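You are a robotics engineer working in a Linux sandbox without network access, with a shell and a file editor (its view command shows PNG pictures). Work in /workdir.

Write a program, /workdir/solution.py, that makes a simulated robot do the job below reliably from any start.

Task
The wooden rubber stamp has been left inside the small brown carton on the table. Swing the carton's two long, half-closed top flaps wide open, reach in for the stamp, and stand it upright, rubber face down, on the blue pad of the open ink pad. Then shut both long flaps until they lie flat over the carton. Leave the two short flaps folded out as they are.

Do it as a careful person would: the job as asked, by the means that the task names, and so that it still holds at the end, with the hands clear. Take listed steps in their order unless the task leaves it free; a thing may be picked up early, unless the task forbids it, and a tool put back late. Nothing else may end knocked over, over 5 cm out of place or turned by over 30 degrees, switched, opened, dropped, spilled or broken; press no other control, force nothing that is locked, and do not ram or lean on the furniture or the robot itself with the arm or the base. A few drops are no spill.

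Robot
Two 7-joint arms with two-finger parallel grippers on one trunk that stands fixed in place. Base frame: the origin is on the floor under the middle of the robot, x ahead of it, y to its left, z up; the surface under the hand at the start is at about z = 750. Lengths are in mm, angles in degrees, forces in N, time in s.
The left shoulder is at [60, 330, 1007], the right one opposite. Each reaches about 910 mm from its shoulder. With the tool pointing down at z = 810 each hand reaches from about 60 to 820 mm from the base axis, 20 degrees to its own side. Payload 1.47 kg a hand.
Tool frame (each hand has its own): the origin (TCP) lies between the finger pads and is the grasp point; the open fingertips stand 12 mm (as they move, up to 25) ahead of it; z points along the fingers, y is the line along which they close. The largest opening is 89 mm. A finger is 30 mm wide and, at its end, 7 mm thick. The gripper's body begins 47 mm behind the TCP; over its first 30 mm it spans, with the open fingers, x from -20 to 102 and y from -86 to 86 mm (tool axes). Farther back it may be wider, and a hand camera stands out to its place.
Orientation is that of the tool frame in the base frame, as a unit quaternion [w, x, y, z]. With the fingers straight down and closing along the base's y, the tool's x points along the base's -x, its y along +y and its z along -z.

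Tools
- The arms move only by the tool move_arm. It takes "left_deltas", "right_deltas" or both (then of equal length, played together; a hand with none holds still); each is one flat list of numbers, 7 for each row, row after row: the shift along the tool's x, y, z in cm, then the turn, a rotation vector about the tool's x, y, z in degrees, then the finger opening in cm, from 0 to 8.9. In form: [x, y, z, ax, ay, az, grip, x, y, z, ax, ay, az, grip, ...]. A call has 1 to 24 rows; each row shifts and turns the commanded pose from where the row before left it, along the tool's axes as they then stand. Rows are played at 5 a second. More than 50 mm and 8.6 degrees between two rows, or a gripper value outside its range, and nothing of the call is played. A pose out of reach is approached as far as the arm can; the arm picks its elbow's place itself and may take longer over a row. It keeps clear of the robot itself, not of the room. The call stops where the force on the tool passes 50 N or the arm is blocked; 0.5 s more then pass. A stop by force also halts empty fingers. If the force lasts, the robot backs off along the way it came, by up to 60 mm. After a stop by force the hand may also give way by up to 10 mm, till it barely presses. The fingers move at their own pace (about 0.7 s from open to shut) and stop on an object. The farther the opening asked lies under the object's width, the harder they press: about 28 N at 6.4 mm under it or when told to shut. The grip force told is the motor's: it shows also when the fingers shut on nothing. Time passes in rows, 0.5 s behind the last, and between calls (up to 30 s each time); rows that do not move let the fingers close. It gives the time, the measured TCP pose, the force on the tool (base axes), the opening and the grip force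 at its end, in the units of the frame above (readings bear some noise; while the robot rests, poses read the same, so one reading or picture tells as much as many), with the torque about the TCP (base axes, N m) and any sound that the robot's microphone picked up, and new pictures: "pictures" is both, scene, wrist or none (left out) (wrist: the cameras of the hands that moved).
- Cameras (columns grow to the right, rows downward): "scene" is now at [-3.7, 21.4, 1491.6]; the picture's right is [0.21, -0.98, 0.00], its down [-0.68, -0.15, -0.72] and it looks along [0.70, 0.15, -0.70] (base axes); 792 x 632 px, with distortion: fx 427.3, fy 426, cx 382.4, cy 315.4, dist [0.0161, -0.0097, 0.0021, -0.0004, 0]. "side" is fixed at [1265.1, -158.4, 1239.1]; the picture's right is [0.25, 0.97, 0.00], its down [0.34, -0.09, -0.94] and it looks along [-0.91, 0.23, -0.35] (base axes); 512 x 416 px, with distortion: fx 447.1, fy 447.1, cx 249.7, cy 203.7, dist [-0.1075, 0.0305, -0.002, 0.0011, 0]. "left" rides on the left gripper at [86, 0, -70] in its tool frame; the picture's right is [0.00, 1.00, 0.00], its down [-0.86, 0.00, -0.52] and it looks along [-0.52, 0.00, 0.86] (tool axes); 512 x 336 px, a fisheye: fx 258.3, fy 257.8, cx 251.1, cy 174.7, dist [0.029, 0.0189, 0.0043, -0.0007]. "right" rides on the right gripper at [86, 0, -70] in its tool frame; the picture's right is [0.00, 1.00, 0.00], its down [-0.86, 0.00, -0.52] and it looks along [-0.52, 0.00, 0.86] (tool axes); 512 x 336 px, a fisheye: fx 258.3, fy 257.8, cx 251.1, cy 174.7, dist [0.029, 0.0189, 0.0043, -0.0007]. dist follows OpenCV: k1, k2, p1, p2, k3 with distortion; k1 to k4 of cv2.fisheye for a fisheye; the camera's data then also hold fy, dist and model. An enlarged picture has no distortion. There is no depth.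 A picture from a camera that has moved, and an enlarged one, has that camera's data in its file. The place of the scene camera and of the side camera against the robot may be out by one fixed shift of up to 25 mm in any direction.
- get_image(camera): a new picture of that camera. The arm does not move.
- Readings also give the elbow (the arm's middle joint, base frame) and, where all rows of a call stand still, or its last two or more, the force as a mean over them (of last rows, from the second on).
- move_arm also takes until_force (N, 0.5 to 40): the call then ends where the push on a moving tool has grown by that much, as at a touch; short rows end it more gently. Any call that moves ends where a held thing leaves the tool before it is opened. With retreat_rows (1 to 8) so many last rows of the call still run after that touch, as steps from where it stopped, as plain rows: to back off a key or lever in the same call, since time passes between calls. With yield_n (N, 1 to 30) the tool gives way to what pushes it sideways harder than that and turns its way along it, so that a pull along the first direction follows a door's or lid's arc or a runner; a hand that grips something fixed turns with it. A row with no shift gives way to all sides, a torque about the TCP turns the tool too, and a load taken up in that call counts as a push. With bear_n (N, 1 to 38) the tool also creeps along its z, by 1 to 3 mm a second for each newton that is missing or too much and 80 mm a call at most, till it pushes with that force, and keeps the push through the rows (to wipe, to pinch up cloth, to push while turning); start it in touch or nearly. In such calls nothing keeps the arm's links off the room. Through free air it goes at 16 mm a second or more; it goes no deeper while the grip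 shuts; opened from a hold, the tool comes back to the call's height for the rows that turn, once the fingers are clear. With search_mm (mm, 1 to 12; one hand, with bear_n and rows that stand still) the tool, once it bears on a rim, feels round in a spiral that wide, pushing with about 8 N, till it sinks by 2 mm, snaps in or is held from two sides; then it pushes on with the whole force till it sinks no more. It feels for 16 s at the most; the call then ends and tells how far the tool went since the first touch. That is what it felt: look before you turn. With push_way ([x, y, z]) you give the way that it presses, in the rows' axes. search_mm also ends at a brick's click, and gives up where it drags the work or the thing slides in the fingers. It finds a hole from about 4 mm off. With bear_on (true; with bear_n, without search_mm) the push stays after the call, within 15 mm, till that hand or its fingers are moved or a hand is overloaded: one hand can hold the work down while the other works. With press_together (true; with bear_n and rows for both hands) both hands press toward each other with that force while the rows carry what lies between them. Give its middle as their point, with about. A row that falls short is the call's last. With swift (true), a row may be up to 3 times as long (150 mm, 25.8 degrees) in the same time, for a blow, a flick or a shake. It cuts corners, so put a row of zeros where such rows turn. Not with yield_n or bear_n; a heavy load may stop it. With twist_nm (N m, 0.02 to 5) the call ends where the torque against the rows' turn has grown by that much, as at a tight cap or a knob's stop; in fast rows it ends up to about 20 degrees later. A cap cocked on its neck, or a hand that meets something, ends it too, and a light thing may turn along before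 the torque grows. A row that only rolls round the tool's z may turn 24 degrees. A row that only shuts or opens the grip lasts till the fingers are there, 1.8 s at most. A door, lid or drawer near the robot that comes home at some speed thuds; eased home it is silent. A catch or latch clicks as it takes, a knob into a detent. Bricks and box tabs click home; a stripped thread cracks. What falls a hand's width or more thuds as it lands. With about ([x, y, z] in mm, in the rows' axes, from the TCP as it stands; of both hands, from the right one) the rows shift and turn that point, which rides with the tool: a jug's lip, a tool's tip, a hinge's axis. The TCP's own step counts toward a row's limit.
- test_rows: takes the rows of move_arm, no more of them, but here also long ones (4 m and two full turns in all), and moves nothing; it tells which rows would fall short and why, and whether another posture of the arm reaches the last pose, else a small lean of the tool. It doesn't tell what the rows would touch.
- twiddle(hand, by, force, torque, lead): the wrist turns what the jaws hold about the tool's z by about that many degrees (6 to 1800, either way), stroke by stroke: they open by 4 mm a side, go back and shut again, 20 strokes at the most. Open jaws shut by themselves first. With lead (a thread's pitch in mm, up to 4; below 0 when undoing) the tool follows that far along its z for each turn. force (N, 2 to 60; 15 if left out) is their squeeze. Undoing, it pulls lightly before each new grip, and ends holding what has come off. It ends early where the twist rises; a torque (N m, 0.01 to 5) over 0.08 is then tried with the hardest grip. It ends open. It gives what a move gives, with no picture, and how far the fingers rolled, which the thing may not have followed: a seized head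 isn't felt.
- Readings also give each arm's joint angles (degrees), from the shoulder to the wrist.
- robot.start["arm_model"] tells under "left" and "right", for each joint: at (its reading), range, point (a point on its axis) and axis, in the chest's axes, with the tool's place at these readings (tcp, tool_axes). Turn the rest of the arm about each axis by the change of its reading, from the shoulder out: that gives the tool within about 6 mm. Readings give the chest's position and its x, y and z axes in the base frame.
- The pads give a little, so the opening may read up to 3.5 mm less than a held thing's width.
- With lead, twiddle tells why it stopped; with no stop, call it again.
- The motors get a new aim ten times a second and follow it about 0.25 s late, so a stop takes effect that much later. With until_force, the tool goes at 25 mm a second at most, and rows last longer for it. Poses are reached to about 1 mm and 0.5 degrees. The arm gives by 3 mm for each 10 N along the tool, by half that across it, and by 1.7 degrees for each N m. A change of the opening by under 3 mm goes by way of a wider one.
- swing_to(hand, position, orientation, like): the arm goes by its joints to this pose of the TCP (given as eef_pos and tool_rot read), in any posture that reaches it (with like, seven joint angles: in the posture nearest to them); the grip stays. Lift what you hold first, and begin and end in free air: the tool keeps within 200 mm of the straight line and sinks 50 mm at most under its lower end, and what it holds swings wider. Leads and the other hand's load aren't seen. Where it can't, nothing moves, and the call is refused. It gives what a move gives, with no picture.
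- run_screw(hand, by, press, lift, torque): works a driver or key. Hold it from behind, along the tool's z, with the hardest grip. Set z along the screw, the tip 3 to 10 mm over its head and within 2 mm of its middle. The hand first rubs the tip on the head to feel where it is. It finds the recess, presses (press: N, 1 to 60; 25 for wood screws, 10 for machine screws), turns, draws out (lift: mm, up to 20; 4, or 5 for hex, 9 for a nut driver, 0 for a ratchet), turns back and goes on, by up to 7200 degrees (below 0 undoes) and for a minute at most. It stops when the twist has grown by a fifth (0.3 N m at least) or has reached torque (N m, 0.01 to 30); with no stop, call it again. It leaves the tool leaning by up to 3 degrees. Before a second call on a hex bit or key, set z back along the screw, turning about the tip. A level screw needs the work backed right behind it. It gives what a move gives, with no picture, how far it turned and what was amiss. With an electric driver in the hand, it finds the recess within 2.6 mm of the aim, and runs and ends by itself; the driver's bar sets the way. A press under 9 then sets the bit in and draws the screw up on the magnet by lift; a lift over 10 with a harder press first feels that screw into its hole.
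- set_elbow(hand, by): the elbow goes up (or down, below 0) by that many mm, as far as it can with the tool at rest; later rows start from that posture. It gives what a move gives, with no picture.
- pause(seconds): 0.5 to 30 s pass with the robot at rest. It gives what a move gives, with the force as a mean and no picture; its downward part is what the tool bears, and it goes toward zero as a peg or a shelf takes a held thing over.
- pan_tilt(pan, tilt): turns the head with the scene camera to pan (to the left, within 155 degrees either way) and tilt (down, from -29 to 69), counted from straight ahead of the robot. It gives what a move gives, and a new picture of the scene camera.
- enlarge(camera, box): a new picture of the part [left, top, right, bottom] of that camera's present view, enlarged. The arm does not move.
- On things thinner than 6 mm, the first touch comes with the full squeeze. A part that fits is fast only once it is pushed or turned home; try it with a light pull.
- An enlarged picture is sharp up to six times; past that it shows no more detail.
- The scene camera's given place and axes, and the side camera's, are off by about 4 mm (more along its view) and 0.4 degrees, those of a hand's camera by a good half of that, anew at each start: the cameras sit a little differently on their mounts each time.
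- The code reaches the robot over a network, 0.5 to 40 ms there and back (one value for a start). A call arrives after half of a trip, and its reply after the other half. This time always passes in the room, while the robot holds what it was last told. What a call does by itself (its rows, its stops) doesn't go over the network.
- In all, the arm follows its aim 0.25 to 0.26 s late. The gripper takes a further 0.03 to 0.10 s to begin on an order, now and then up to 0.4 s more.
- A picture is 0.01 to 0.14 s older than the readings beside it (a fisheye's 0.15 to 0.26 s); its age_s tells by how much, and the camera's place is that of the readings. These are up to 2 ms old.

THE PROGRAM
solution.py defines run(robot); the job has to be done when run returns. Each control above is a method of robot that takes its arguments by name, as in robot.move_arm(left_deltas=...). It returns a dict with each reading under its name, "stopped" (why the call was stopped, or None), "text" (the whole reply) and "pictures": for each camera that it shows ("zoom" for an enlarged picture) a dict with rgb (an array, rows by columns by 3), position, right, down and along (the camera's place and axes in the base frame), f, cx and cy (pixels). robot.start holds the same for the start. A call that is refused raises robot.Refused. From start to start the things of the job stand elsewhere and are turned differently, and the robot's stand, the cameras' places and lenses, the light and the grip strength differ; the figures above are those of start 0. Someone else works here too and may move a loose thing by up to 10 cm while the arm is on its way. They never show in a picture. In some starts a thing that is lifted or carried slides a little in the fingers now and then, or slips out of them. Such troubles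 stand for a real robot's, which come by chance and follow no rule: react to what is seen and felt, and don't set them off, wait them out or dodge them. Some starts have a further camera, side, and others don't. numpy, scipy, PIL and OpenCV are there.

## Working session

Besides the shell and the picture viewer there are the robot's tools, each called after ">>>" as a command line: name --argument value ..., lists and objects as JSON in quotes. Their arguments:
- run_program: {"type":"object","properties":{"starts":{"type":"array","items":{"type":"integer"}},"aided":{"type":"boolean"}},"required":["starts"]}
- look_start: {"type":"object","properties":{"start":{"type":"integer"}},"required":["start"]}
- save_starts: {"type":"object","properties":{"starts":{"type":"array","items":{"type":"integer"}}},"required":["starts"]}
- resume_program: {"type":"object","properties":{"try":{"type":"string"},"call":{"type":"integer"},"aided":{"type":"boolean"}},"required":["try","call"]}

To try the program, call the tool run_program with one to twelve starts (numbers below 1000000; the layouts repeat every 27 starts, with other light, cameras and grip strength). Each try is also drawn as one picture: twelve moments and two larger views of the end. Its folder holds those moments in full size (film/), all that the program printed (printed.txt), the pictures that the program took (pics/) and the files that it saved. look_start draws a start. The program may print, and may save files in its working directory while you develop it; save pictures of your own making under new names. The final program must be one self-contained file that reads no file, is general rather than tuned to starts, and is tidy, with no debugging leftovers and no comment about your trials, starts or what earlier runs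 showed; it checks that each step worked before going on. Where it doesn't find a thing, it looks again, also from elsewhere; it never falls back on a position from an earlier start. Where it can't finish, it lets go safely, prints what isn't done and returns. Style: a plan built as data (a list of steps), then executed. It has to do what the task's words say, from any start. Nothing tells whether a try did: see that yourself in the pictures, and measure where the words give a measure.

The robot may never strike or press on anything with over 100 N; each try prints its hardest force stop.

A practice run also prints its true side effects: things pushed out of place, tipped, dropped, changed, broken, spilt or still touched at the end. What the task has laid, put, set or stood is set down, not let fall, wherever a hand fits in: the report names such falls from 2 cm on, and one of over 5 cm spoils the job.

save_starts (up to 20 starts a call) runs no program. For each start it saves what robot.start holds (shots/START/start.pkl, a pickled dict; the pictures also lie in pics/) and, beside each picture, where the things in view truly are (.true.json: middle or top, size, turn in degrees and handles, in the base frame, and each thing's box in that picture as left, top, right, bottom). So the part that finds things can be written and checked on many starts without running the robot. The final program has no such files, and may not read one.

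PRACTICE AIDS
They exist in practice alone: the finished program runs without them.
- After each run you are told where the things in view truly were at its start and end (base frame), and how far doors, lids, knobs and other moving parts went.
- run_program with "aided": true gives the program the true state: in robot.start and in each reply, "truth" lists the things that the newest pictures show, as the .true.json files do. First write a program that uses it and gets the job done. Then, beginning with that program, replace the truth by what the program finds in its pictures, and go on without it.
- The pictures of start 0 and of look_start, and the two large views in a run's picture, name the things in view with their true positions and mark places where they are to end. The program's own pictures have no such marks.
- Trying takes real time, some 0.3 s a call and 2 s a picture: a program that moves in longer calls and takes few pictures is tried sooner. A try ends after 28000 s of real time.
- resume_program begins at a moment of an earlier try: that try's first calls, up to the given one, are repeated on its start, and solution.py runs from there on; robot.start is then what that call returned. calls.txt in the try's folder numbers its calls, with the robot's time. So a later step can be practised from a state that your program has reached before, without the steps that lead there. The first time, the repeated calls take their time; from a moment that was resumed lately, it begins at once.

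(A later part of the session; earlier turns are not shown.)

View /workdir/dev/m0.png

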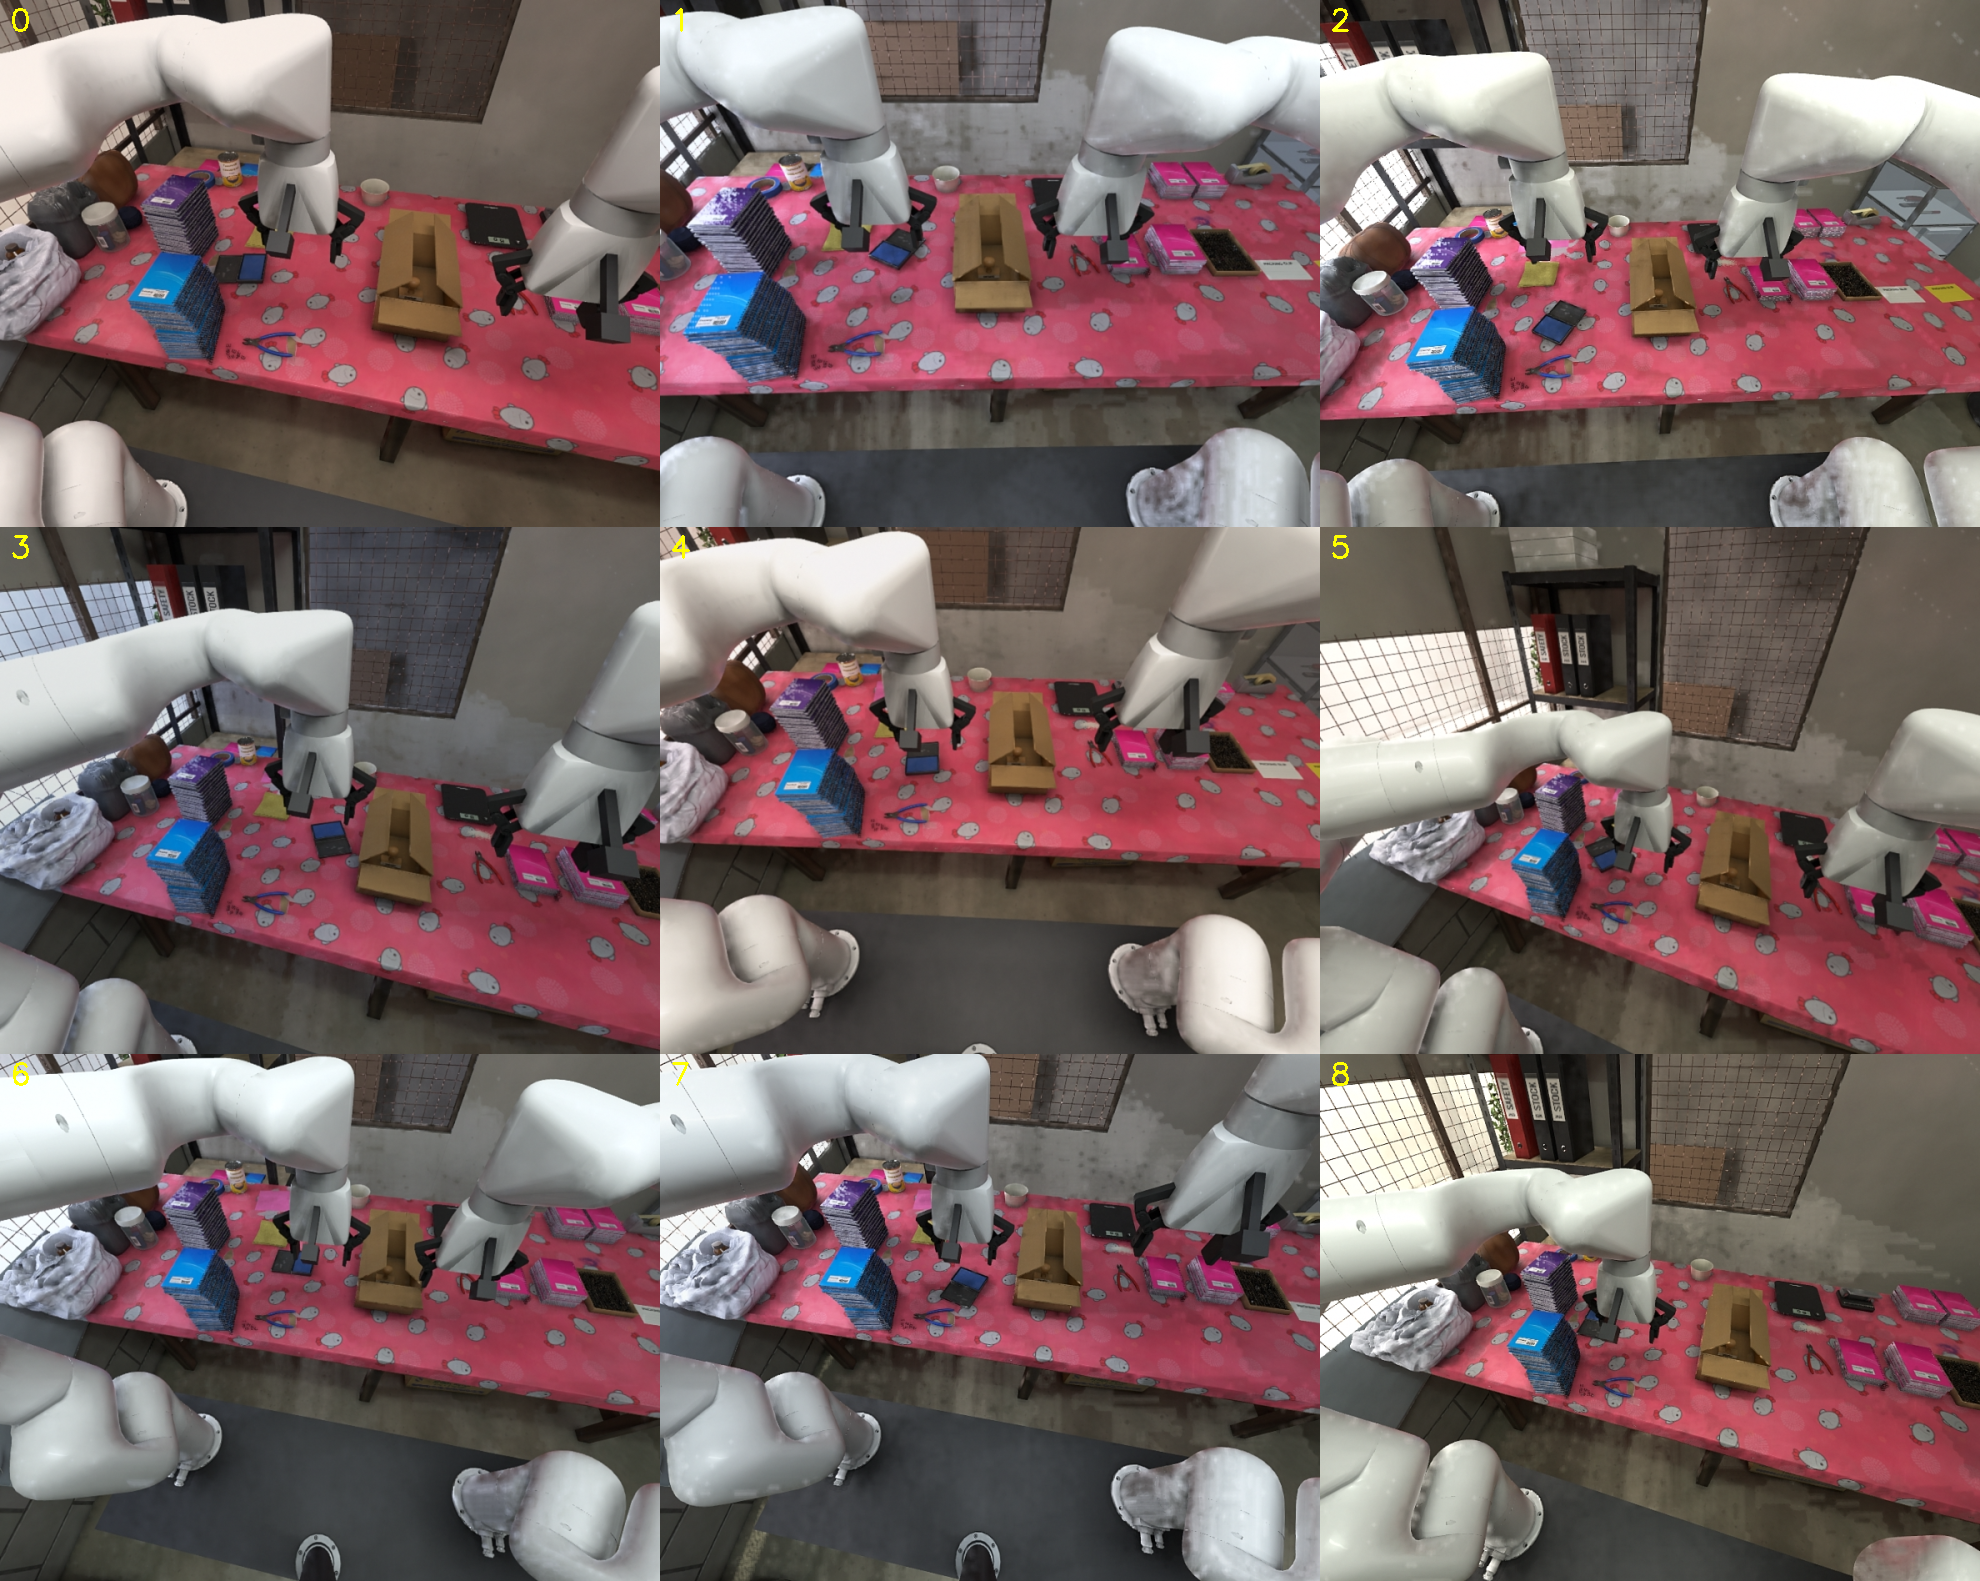

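View /workdir/dev/m1.png

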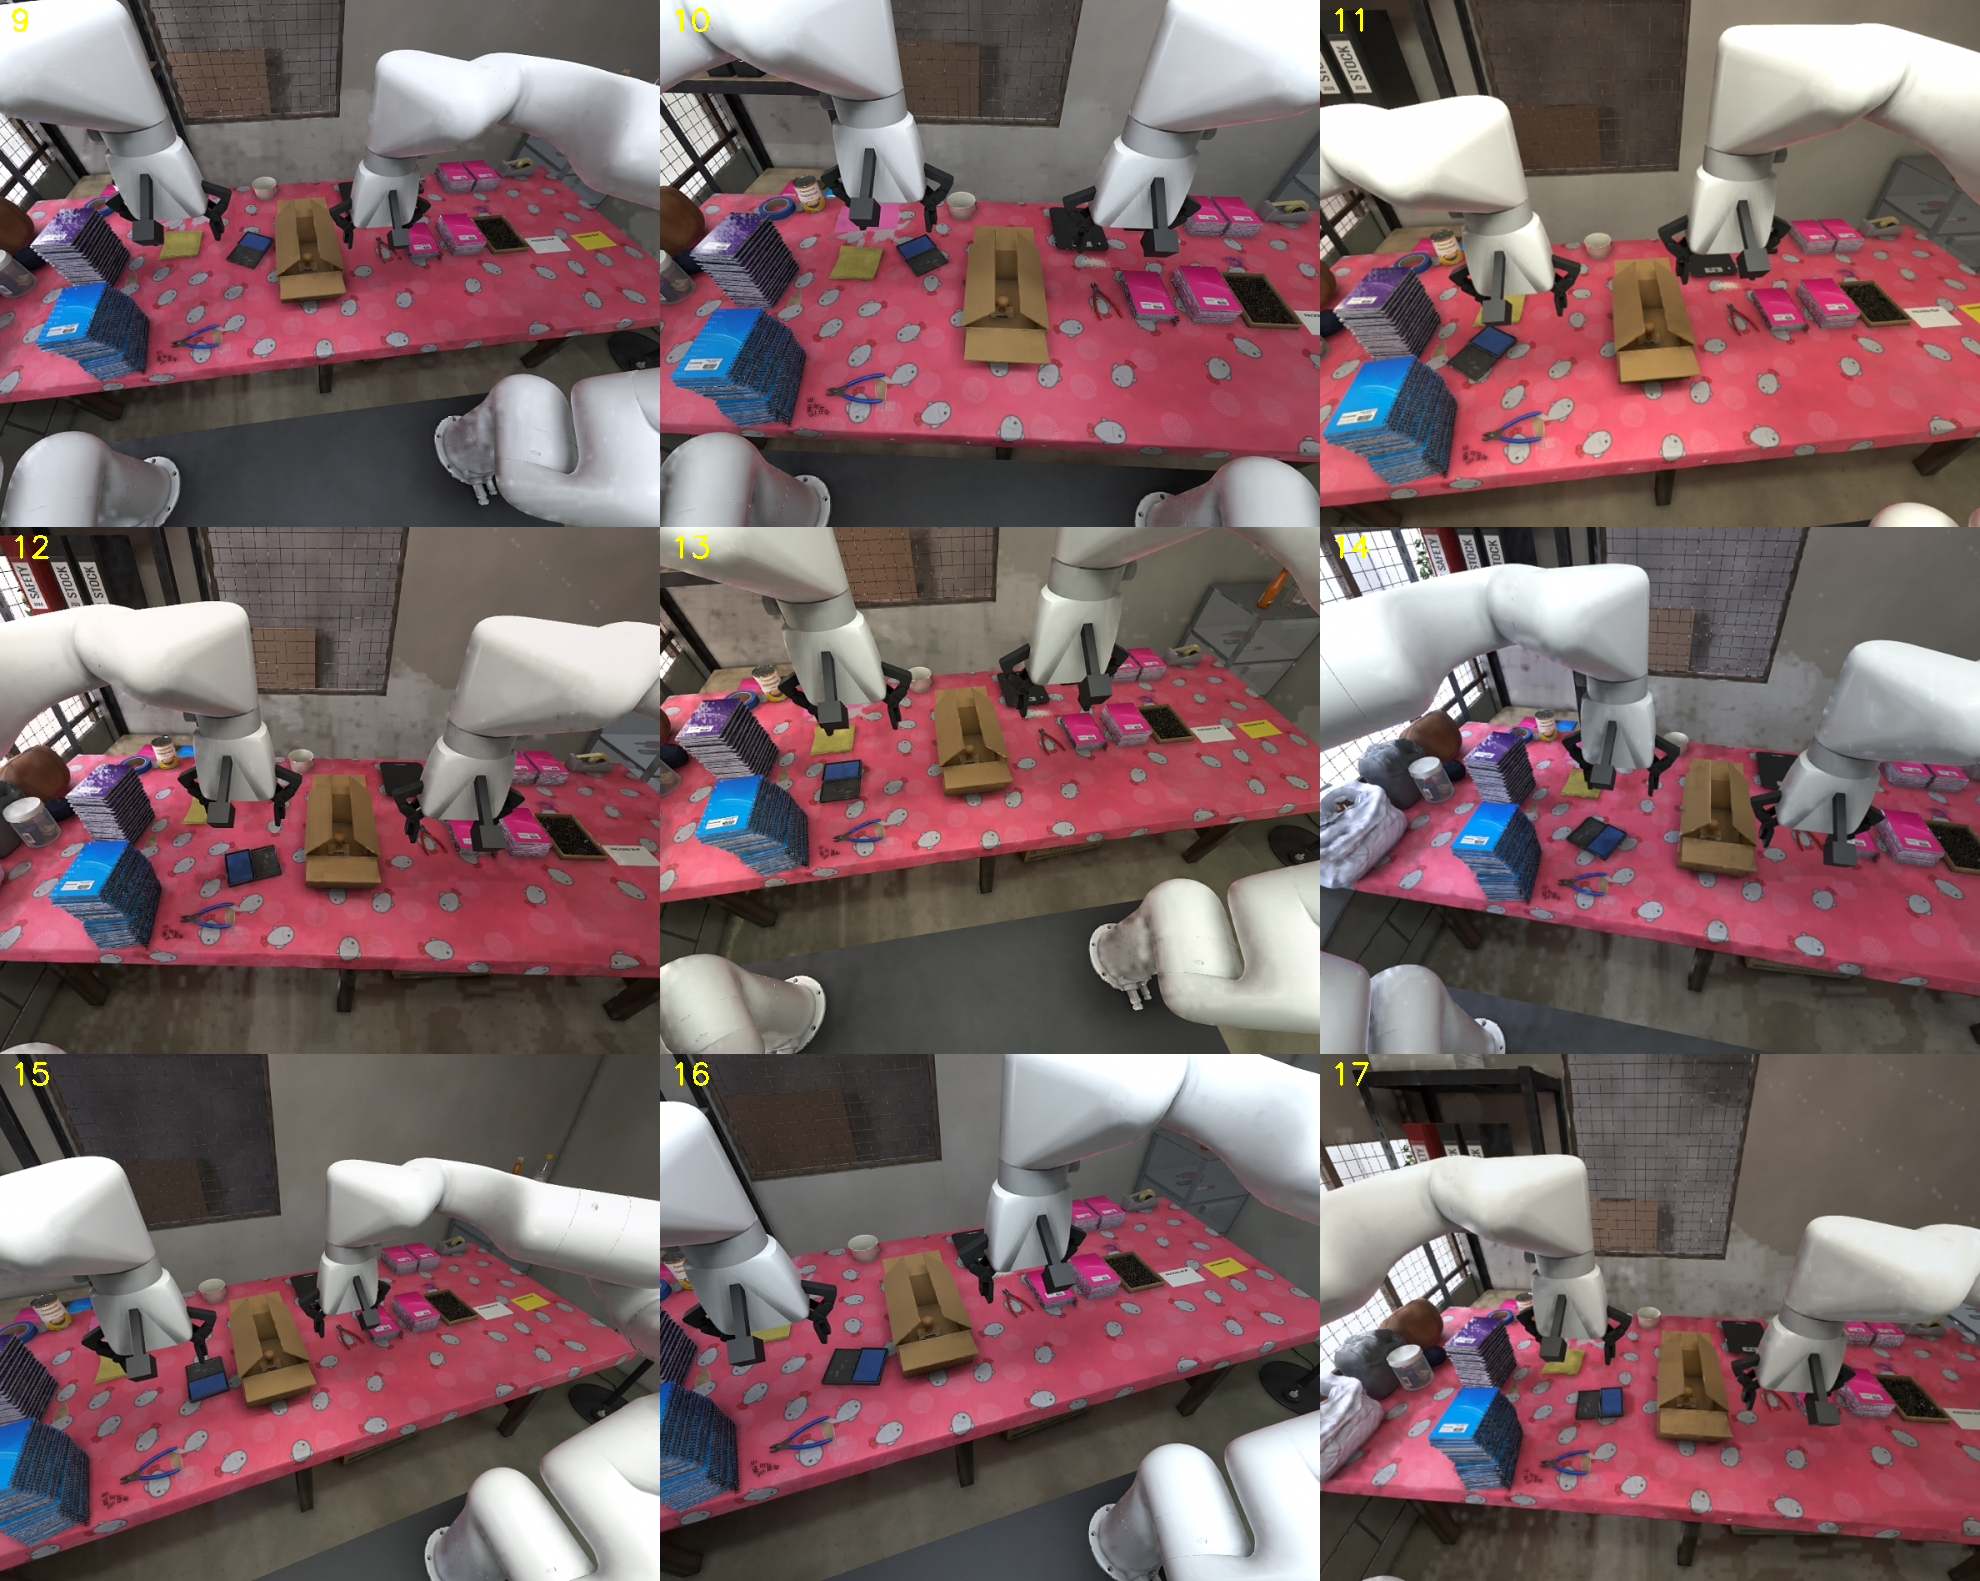

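```bash
cd /workdir; cat > dev/explib.py <<'E'
import numpy as np, cv2, pickle
from scipy.spatial.transform import Rotation as Rot
np.set_printoptions(precision=1,suppress=True,linewidth=200)
DOWN=np.diag([-1.,1.,-1.])
def rz(a): return Rot.from_euler('z',a,degrees=True).as_matrix()
def rx(a): return Rot.from_euler('x',a,degrees=True).as_matrix()
def ry(a): return Rot.from_euler('y',a,degrees=True).as_matrix()
class X:
    def __init__(s,robot):
        s.r=robot; s.last=robot.start; s.truth={}; s.note(robot.start)
        s.grip={h:min(89,robot.start[h+'_gripper_width']) for h in('left','right')}
    def note(s,d):
        if 'left_eef_pos' in d: s.last=d
        t=d.get('truth')
        if t:
            if isinstance(t,dict): t=t.get('things',t)
            for x in t: s.truth[x['name']]=x
        return d
    def pose(s,h):
        q=s.last[h+'_tool_rot']
        return np.array(s.last[h+'_eef_pos'],float),Rot.from_quat([q[1],q[2],q[3],q[0]]).as_matrix()
    def rows(s,h,way,step=45,turn=8):
        p,R=s.pose(h); out=[]
        for w in way:
            p1=np.array(w[0],float) if w[0] is not None else p
            R1=w[1] if len(w)>1 and w[1] is not None else R
            if len(w)>2 and w[2] is not None: s.grip[h]=w[2]
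            v=Rot.from_matrix(R.T@R1).as_rotvec(degrees=True)
            n=max(1,int(np.ceil(max(np.linalg.norm(p1-p)/step,np.linalg.norm(v)/turn))))
            dp=(p1-p)/n; dR=Rot.from_rotvec(v/n,degrees=True).as_matrix()
            for i in range(n):
                out.append([*(R.T@dp/10),*(v/n),s.grip[h]/10]); p=p+dp; R=R@dR
        return out
    def go(s,h,way,step=45,turn=8,pictures='none',say='',**kw):
        rows=s.rows(h,way,step,turn)
        for i in range(0,len(rows),24):
            a={h+'_deltas':[float(x) for r in rows[i:i+24] for x in r]}
            d=s.note(s.r.move_arm(**a,pictures=pictures if i+24>=len(rows) else 'none',**kw))
            if d['stopped']: break
        print(say,h,'t',d['clock'],'p',d[h+'_eef_pos'],'F',d[h+'_ft_force'],'w',d[h+'_gripper_width'],'J',np.array(d[h+'_joint angles']).round(),'stop',d['stopped'],flush=True)
        return d
    def look(s,c): return s.note(s.r.get_image(camera=c))
    def flaps(s,c='side'):
        s.look(c)
        print('   flaps',{k[13:]:v['now'] for k,v in s.truth.items() if k.endswith('flap')},s.truth.get('small carton',{}).get('centre'),s.truth['small carton back flap']['pivot'])
E
cat > dev/e1.py <<'E'
def run(robot):
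    x=X(robot)
    print(type(robot.start.get('truth')))
    c=np.array(x.truth['rubber stamp']['centre'])
    x.go('right',[((400,-400,1100),DOWN)])
    d=x.go('left',[((c[0]-86,c[1],1100),DOWN),((c[0]-30,c[1],1080),ry(20)@DOWN,0)],pictures='both')
    print(d['text']); print(d.keys())
    d=x.go('left',[((c[0],c[1],1000),DOWN,0)],pictures='both')
    d=robot.enlarge(camera='side',box=[100,80,340,275]); print(d['text'],d.keys(), {k:v for k,v in d['pictures']['zoom'].items() if k!='rgb'},d['pictures']['zoom']['rgb'].shape)
    # open back flap (+y)
    hy=c[1]+90
    x.go('left',[((c[0],c[1],940),DOWN,0)],step=20)
    x.flaps()
    for a in (50,70,90,110,130,150,165,172):
        r=70; t=np.radians(a)
        tip=np.array([c[0],hy-r*np.cos(t)-10*np.sin(t),880+r*np.sin(t)-0*np.cos(t)])
        x.go('left',[(tip+[0,0,25],DOWN,0)],step=10,say=str(a))
        x.flaps()
    x.go('left',[(tip+[0,0,125],DOWN,0)],step=20)
    x.flaps()
    robot.pause(seconds=10)
    x.flaps()
E
cat dev/explib.py dev/e1.py > solution.py
```

```text
(no output)
```

>>> run_program --starts '[16]' --aided true

```text
start 16: the program ran to its end; ended at 29 s after 26 calls; force stops 0; side effects: none; picture: runs/003_start16/film.png
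truly, at the start (base frame, mm): small carton front flap middle [650.0, -149.0, 911.0], turned to 42.0 degrees (shut 0.0, open 170.0); small carton back flap middle [650.0, -31.0, 911.0], turned to 42.0 degrees (shut 0.0, open 170.0); rubber stamp middle [650.0, -90.0, 790.0], turned -90.0 degrees; ink pad top [585.0, 77.0, 764.0], turned -19.0 degrees; small carton left flap middle [485.0, -90.0, 880.0], turned to 170.0 degrees (shut 0.0, open 170.0); wire nippers middle [420.0, 235.0, 754.0], turned -94.0 degrees; blue nipper grip middle [454.0, 230.0, 754.0], turned to 22.0 degrees (shut 22.0, open 0.0); wire offcut middle [388.0, 295.0, 754.0], turned -80.0 degrees; notebook middle [453.0, 457.0, 903.0], turned -87.0 degrees; top blue notebook cover middle [456.0, 463.0, 912.0], turned to -0.0 degrees (shut 0.0, open 178.0); notebook middle [456.0, 461.0, 909.0], turned -86.0 degrees; notebook middle [448.0, 455.0, 896.0], turned -86.0 degrees; notebook middle [451.0, 450.0, 890.0], turned -86.0 degrees; notebook middle [451.0, 448.0, 883.0], turned -85.0 degrees; notebook middle [452.0, 445.0, 877.0], turned -85.0 degrees; wire offcut middle [380.0, 310.0, 754.0], turned 30.0 degrees
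truly, at the end (base frame, mm): small carton front flap middle [650.0, -149.0, 911.0], turned to 42.0 degrees (shut 0.0, open 170.0); small carton back flap middle [650.0, -31.0, 911.0], turned to 42.0 degrees (shut 0.0, open 170.0); rubber stamp middle [650.0, -90.0, 790.0], turned -90.0 degrees; ink pad top [585.0, 77.0, 764.0], turned -19.0 degrees; small carton right flap middle [815.0, -90.0, 880.0], turned to 170.0 degrees (shut 0.0, open 170.0); small carton left flap middle [485.0, -90.0, 880.0], turned to 170.0 degrees (shut 0.0, open 170.0); ink pad middle [597.0, 111.0, 758.0], turned -19.0 degrees; small carton middle [650.0, -90.0, 815.0], turned 0.0 degrees; blue nipper grip middle [454.0, 230.0, 754.0], turned to 22.0 degrees (shut 22.0, open 0.0); wire nippers middle [420.0, 235.0, 754.0], turned -94.0 degrees; duster middle [818.0, 353.0, 754.0]; wire offcut middle [384.0, 282.0, 754.0], turned -30.0 degrees; wire offcut middle [388.0, 295.0, 754.0], turned -80.0 degrees; wire offcut middle [396.0, 309.0, 754.0], turned -15.0 degrees; wire offcut middle [408.0, 327.0, 754.0], turned 10.0 degrees; wire offcut middle [380.0, 310.0, 754.0], turned 30.0 degrees
truly, parts that move: small carton front flap turns from 0 (shut) to 170 (open) degrees: 42 at the start, 42 to 42 on the way, 42 at the end; small carton back flap turns from 0 (shut) to 170 (open) degrees: 42 at the start, 42 to 42 on the way, 42 at the end; small carton left flap turns from 0 (shut) to 170 (open) degrees: 170 at the start, 170 to 170 on the way, 170 at the end; blue nipper grip turns from 22 (shut) to 0 (open) degrees: 22 at the start, 22 to 22 on the way, 22 at the end; top blue notebook cover turns from 0 (shut) to 178 (open) degrees: -0 at the start, -0 to -0 on the way, -0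 at the end; small carton right flap turns from 0 (shut) to 170 (open) degrees: 170 at the start, 170 to 170 on the way, 170 at the end; red nipper grip turns from 22 (shut) to 0 (open) degrees: 22 at the start, 22 to 22 on the way, 22 at the end
0, 'back flap': 42.0, 'left flap': 170.0, 'right flap': 170.0} [650.0, -90.0, 815.0] [650.0, 0.0, 880.0]
50 left t 8.8 p [615.2, -64.5, 1000.9] F [0.0, 0.1, -0.3] w 0.0 J [  36.   57.   -3.   25.    2.   97. -145.] stop None
   flaps {'front flap': 42.0, 'back flap': 42.0, 'left flap': 170.0, 'right flap': 170.0} [650.0, -90.0, 815.0] [650.0, 0.0, 880.0]
70 left t 10.3 p [637.5, -44.1, 982.2] F [0.4, -0.4, 0.3] w 0.0 J [  33.   59.   -1.   25.    1.   96. -147.] stop None
   flaps {'front flap': 42.0, 'back flap': 42.0, 'left flap': 170.0, 'right flap': 170.0} [650.0, -90.0, 815.0] [650.0, 0.0, 880.0]
90 left t 11.6 p [650.3, -8.7, 974.1] F [0.1, 0.5, -0.2] w 0.0 J [  29.   51.    1.   40.   -1.   89. -150.] stop None
   flaps {'front flap': 42.0, 'back flap': 42.0, 'left flap': 170.0, 'right flap': 170.0} [650.0, -90.0, 815.0] [650.0, 0.0, 880.0]
110 left t 12.9 p [648.9, 14.5, 970.2] F [0.5, 0.9, 0.2] w 0.0 J [  28.   45.    1.   52.   -1.   84. -152.] stop None
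   flaps {'front flap': 42.0, 'back flap': 42.0, 'left flap': 170.0, 'right flap': 170.0} [650.0, -90.0, 815.0] [650.0, 0.0, 880.0]
130 left t 14.0 p [650.3, 37.6, 958.6] F [-0.1, 0.3, 0.0] w 0.0 J [  26.   40.    1.   61.   -1.   78. -153.] stop None
   flaps {'front flap': 42.0, 'back flap': 42.0, 'left flap': 170.0, 'right flap': 170.0} [650.0, -90.0, 815.0] [650.0, 0.0, 880.0]
150 left t 15.2 p [650.8, 54.8, 939.8] F [0.5, 0.6, -0.7] w 0.0 J [  24.   39.    1.   66.   -1.   75. -155.] stop None
   flaps {'front flap': 42.0, 'back flap': 42.0, 'left flap': 170.0, 'right flap': 170.0} [650.0, -90.0, 815.0] [650.0, 0.0, 880.0]
165 left t 16.1 p [649.0, 65.2, 923.6] F [-0.5, 0.2, 0.4] w 0.0 J [  23.   37.    1.   72.   -0.   71. -156.] stop None
   flaps {'front flap': 42.0, 'back flap': 42.0, 'left flap': 170.0, 'right flap': 170.0} [650.0, -90.0, 815.0] [650.0, 0.0, 880.0]
172 left t 16.8 p [650.8, 67.1, 914.6] F [-0.3, 0.4, 0.4] w 0.0 J [  23.   38.    1.   72.   -1.   70. -156.] stop None
   flaps {'front flap': 42.0, 'back flap': 42.0, 'left flap': 170.0, 'right flap': 170.0} [650.0, -90.0, 815.0] [650.0, 0.0, 880.0]
 left t 18.7 p [650.5, 67.7, 1016.1] F [0.1, 0.8, 0.0] w 0.0 J [  23.   39.    2.   54.   -1.   87. -156.] stop None
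   flaps {'front flap': 42.0, 'back flap': 42.0, 'left flap': 170.0, 'right flap': 170.0} [650.0, -90.0, 815.0] [650.0, 0.0, 880.0]
   flaps {'front flap': 42.0, 'back flap': 42.0, 'left flap': 170.0, 'right flap': 170.0} [650.0, -90.0, 815.0] [650.0, 0.0, 880.0]
```

```bash
cd /workdir; ls runs/003_start16 runs/003_start16/pics; head -c 4500 runs/003_start16/printed.txt; cat runs/003_start16/calls.txt | cut -c1-200 | head
```

```text
runs/003_start16:
calls.txt
film
film.png
pics
printed.txt
solution.py

runs/003_start16/pics:
000_left.json
000_left.png
000_right.json
000_right.png
000_scene.json
000_scene.png
000_side.json
000_side.png
002_left.json
002_left.png
002_scene.json
002_scene.png
003_left.json
003_left.png
003_scene.json
003_scene.png
004_zoom.json
004_zoom.png
006_side.json
006_side.png
008_side.json
008_side.png
011_side.json
011_side.png
013_side.json
013_side.png
015_side.json
015_side.png
017_side.json
017_side.png
019_side.json
019_side.png
022_side.json
022_side.png
024_side.json
024_side.png
026_side.json
026_side.png
029_side.json
029_side.png
<class 'list'>
 right t 1.6 p [399.2, -402.7, 1096.1] F [0.2, 0.0, 0.1] w 89.0 J [  62.  -47.  -47.  117.  -32.   97. -158.] stop None
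 left t 3.7 p [544.0, -71.7, 1099.8] F [0.6, 0.2, -0.1] w 88.6 J [  42.   49.   -8.   22.    6.  109. -142.] stop None
clock: 3.7
left_eef_pos: [544.0, -71.7, 1099.8]
left_tool_rot: [0.0, 0.0, 1.0, 0.0]
left_ft_force: [0.6, 0.2, -0.1]
left_torque: [-0.01, -0.02, 0.02]
left_gripper_width: 88.6
left_grip_force: 0.1
left_joint angles: [41.5, 48.8, -8.1, 22.1, 6.4, 109.3, -141.8]
left_elbow: [255.5, 166.8, 1161.0]
left hand out of reach, approached as far as the arm can: row 7 (row 7: the arm is stretched; short by 27.0 mm and 0.0 degrees)
right_eef_pos: [399.1, -402.6, 1096.5]
right_tool_rot: [0.0, 0.0, 1.0, 0.0]
right_ft_force: [0.7, 0.1, -0.2]
right_torque: [-0.02, -0.01, 0.01]
right_gripper_width: 89.0
right_grip_force: 0.0
right_joint angles: [62.1, -46.7, -46.5, 117.5, -32.2, 97.4, -158.3]
right_elbow: [7.9, -516.5, 1238.2]
left joints allow a turn about the tool's z of: [30.0, -320.0]
chest position: [0.1, -0.0, 1007.0]
chest axes: [[1.0, 0.0, 0.0], [0.0, 1.0, 0.0], [0.0, 0.0, 1.0]]
head pan, tilt: [-16.8, 45.5]
dict_keys(['stopped', 'text', 'clock', 'left_eef_pos', 'left_tool_rot', 'left_ft_force', 'left_torque', 'left_gripper_width', 'left_grip_force', 'left_joint angles', 'left_elbow', 'left hand out of reach, approached as far as the arm can', 'right_eef_pos', 'right_tool_rot', 'right_ft_force', 'right_torque', 'right_gripper_width', 'right_grip_force', 'right_joint angles', 'right_elbow', "left joints allow a turn about the tool's z of", 'chest position', 'chest axes', 'head pan, tilt', 'truth', 'pictures'])
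 left t 5.0 p [549.8, -71.7, 1091.0] F [0.5, 1.0, 1.1] w 0.0 J [  40.   46.   -4.   29.    3.  105. -142.] stop None
2.10 times; it has an f, cx and cy of its own dict_keys(['stopped', 'text', '2.10 times; it has an f, cx and cy of its own', 'truth', 'pictures']) {'position': array([1526.6, -136. , 1304.5]), 'right': array([0.1, 1. , 0. ]), 'down': array([ 0.3, -0. , -0.9]), 'along': array([-0.9,  0. , -0.3]), 'f': 1077.6, 'cx': 320.1, 'cy': 263.8, 'age_s': 0.05} (416, 512, 3)
 left t 6.5 p [585.8, -76.7, 1036.8] F [0.4, -0.3, -0.3] w 0.0 J [  38.   55.   -3.   23.    3.  102. -143.] stop None
   flaps {'front flap': 42.0, 'back flap': 42.0, 'left flap': 170.0, 'right flap': 170.0} [650.0, -90.0, 815.0] [650.0, 0.0, 880.0]
50 left t 8.8 p [615.2, -64.5, 1000.9] F [0.0, 0.1, -0.3] w 0.0 J [  36.   57.   -3.   25.    2.   97. -145.] stop None
   flaps {'front flap': 42.0, 'back flap': 42.0, 'left flap': 170.0, 'right flap': 170.0} [650.0, -90.0, 815.0] [650.0, 0.0, 880.0]
70 left t 10.3 p [637.5, -44.1, 982.2] F [0.4, -0.4, 0.3] w 0.0 J [  33.   59.   -1.   25.    1.   96. -147.] stop None
   flaps {'front flap': 42.0, 'back flap': 42.0, 'left flap': 170.0, 'right flap': 170.0} [650.0, -90.0, 815.0] [650.0, 0.0, 880.0]
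90 left t 11.6 p [650.3, -8.7, 974.1] F [0.1, 0.5, -0.2] w 0.0 J [  29.   51.    1.   40.   -1.   89. -150.] stop None
   flaps {'front flap': 42.0, 'back flap': 42.0, 'left flap': 170.0, 'right flap': 170.0} [650.0, -90.0, 815.0] [650.0, 0.0, 880.0]
110 left t 12.9 p [648.9, 14.5, 970.2] F [0.5, 0.9, 0.2] w 0.0 J [  28.   45.    1.   52.   -1.   84. -152.] stop None
   flaps {'front flap': 42.0, 'back flap': 42.0, 'left flap': 170.0, 'right flap': 170.0} [650.0, -90.0, 815.0] [650.0, 0.0, 880.0]
130 left t 14.0 p [650.3, 37.6, 958.6] F [-0.1, 0.3, 0.0] w 0.0 J [  26.   40.    1.   61.   -1.   78. -153.] stop None
   flaps {'front flap': 42.0, 'back flap': 42.0, 'left flap': 170.0, 'right flap': 170.0} [650.0, -90.0, 815.0] [650.0, 0.0, 880.0]
150 left t 15.2 p [650.8, 54.8, 939.8] F [0.5, 0.6, -0.7] w 0.0 J [  24.   39.    1.   66.   -1.   75. -155.] stop None
   flaps {'front flap': 42.0, 'back flap': 42.0, 'left flap': 170.0, 'right flap': 170.0} [650.0, -90.0, 815.0] [650.0, 0.0, 880.0]
165 left t 16.1 p [649.0, 65.2, 923.6] F [-0.5, 0.2, 0.4] w 0.0 J [  23.   37.    1.   72.   -0.   71. -156.] stop None
   flaps {'front flap': 42.0, 'back flap': 42.0, 'left flap': 170.0, 'right flap': 170.0} [650.0, -90.0, 815.0] [650.0, 0.0, 880.0]
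172 left t 16.8 p [650.8, 67.1, 914.6] F [-0.3, 0.4, 0.4] w 0.0 J [  23.   38.    1.   72.   -1.   70. -156.] stop None
   flaps {'front flap': 42.0, 'back flap': 42.0, 'left flap': 170.0, 'right flap': 170.0} [650.0, -90.0, 815.0] [650.0, 0.0, 880.0]
 left t 18.7 p [650.5, 67.7, 1016.1] F [0.1, 0.8, 0.0] w 0.0 J [  23.   39. 1 1.6 s move_arm
2 3.7 s move_arm
3 5.0 s move_arm
4 5.0 s enlarge
5 6.5 s move_arm
6 6.5 s get_image
7 8.8 s move_arm
8 8.8 s get_image
9 10.3 s move_arm
10 10.3 s get_image
```

View /workdir/runs/003_start16/film.png

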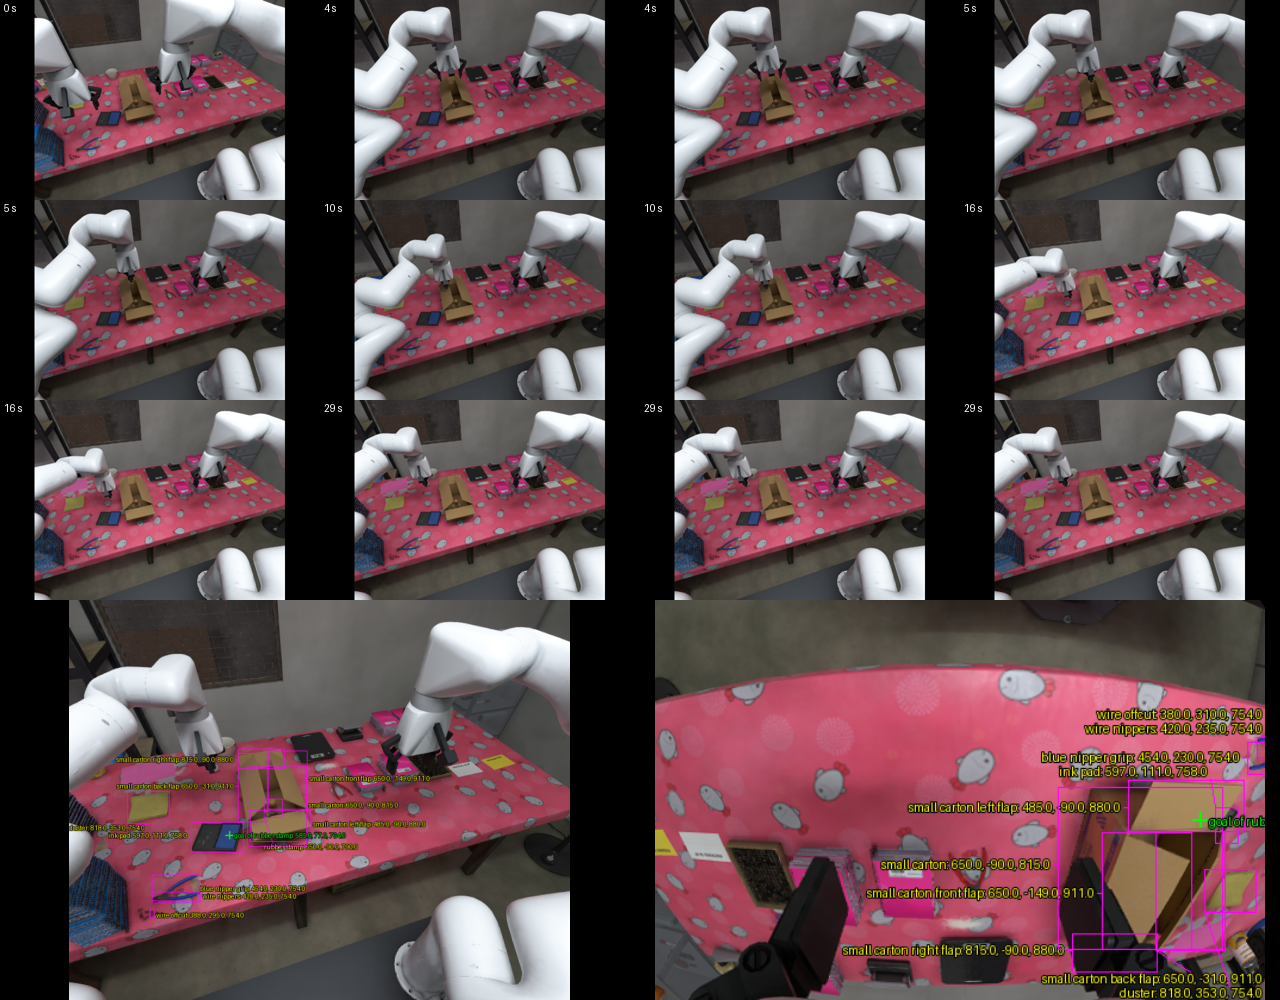

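```bash
cd /workdir; cat > dev/tile.py <<'E'
import sys,cv2,numpy as np
def tile(ims,cols,scale=1.0):
    ims=[cv2.resize(i,None,fx=scale,fy=scale,interpolation=cv2.INTER_AREA if scale<1 else cv2.INTER_CUBIC) for i in ims]
    H=max(i.shape[0] for i in ims);W=max(i.shape[1] for i in ims)
    rows=(len(ims)+cols-1)//cols
    o=np.zeros((rows*H,cols*W,3),np.uint8)
    for k,i in enumerate(ims): o[k//cols*H:k//cols*H+i.shape[0],k%cols*W:k%cols*W+i.shape[1]]=i
    return o
if __name__=='__main__':
    out,cols,scale=sys.argv[1],int(sys.argv[2]),float(sys.argv[3])
    ims=[]
    for f in sys.argv[4:]:
        i=cv2.imread(f); cv2.putText(i,f.split('/')[-1][:-4],(4,14),0,.5,(0,255,255),1); ims.append(i)
    cv2.imwrite(out,tile(ims,cols,scale))
E
P=runs/003_start16/pics; python3 dev/tile.py dev/t.png 2 1.3 $P/002_left.png $P/003_left.png $P/004_zoom.png $P/022_side.png
```

```text
(no output)
```

View /workdir/dev/t.png

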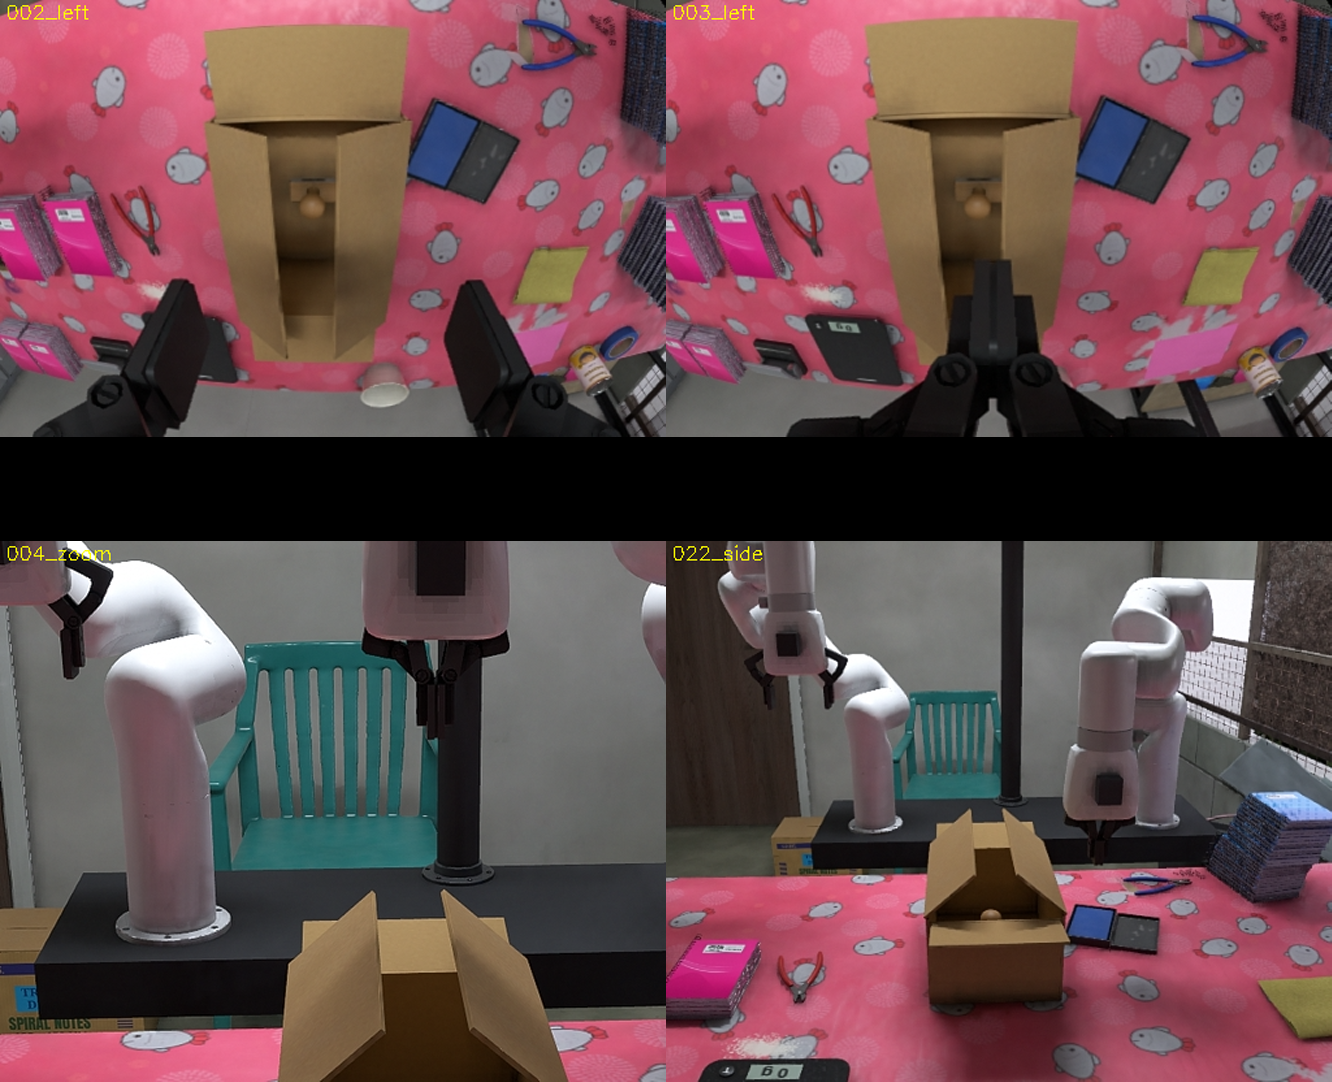

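```bash
cd /workdir; cat >> dev/explib.py <<'E'
def ori(h,t,lean=0):
    "camera on top; heading h, tilt t from the vertical; lean about the heading"
    return rz(h)@rx(lean)@ry(-t)@np.diag([1.,-1.,-1.])
def flip(x,h,p):
    s=-1 if h=='left' else 1
    x.go(h,[(p,DOWN@rz(s*90),0),(p,DOWN@rz(s*179.9),0)])
E
cat > dev/e2.py <<'E'
def run(robot):
    x=X(robot)
    c=np.array(x.truth['rubber stamp']['centre'])
    x.go('right',[((400,-400,1100),DOWN)])
    flip(x,'left',(400,150,1100))
    R=ori(0,35)
    low=R@np.array([-15,0,25.])
    x.go('left',[((c[0]-60,c[1],1050),R,0)],pictures='both')
    x.go('left',[(np.array((c[0]-30,c[1],918))-low,R,0)],step=20)
    x.flaps()
    hy=c[1]+90
    for a in (50,70,90,110,130,150,165,172):
        r=68; t=np.radians(a)
        tip=np.array([c[0]-30,hy-r*np.cos(t)-7,880+r*np.sin(t)])
        x.go('left',[(tip-low,R,0)],step=10,say=str(a))
        x.flaps()
    x.go('left',[(tip-low+[0,0,100],R,0)],step=20)
    x.flaps()
    robot.pause(seconds=10)
    x.flaps()
    d=x.go('left',[((c[0]-40,c[1],1020),R,60)],pictures='both')
    robot.enlarge(camera='left',box=[190,110,318,238])
    d=x.go('left',[((c[0]-90,c[1],900),R,60)],pictures='both')
    robot.enlarge(camera='left',box=[170,30,340,200])
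    d=x.go('left',[((c[0]-40,c[1],1020),R,0)])
    # shut
    R=ori(-50,50)
    low=R@np.array([-15,0,25.])
    def at(a,r,n):
        t=np.radians(a)
        return np.array([c[0]-30,hy-r*np.cos(t)+n*np.sin(t),880+r*np.sin(t)+n*np.cos(t)])
    R=ori(-60,55)
    tipo=R@np.array([0,0,25.])
    x.go('left',[(at(170,130,0)+[0,0,120]-tipo,R,0),(at(170,130,25)-tipo,R,0)],step=25,pictures='both')
    x.flaps()
    for a in (170,150,130,110,90,70,50,30,15,5,0,-5,-10):
        x.go('left',[(at(a,68,18)-tipo,R,0)],step=10,say=str(a))
        x.flaps()
    x.go('left',[(at(a,68,18)-tipo+[0,0,100],R,0)],step=10,say=str(a))
    x.flaps()
    robot.pause(seconds=10)
    x.flaps()
E
cat dev/explib.py dev/e2.py > solution.py
```

```text
(no output)
```

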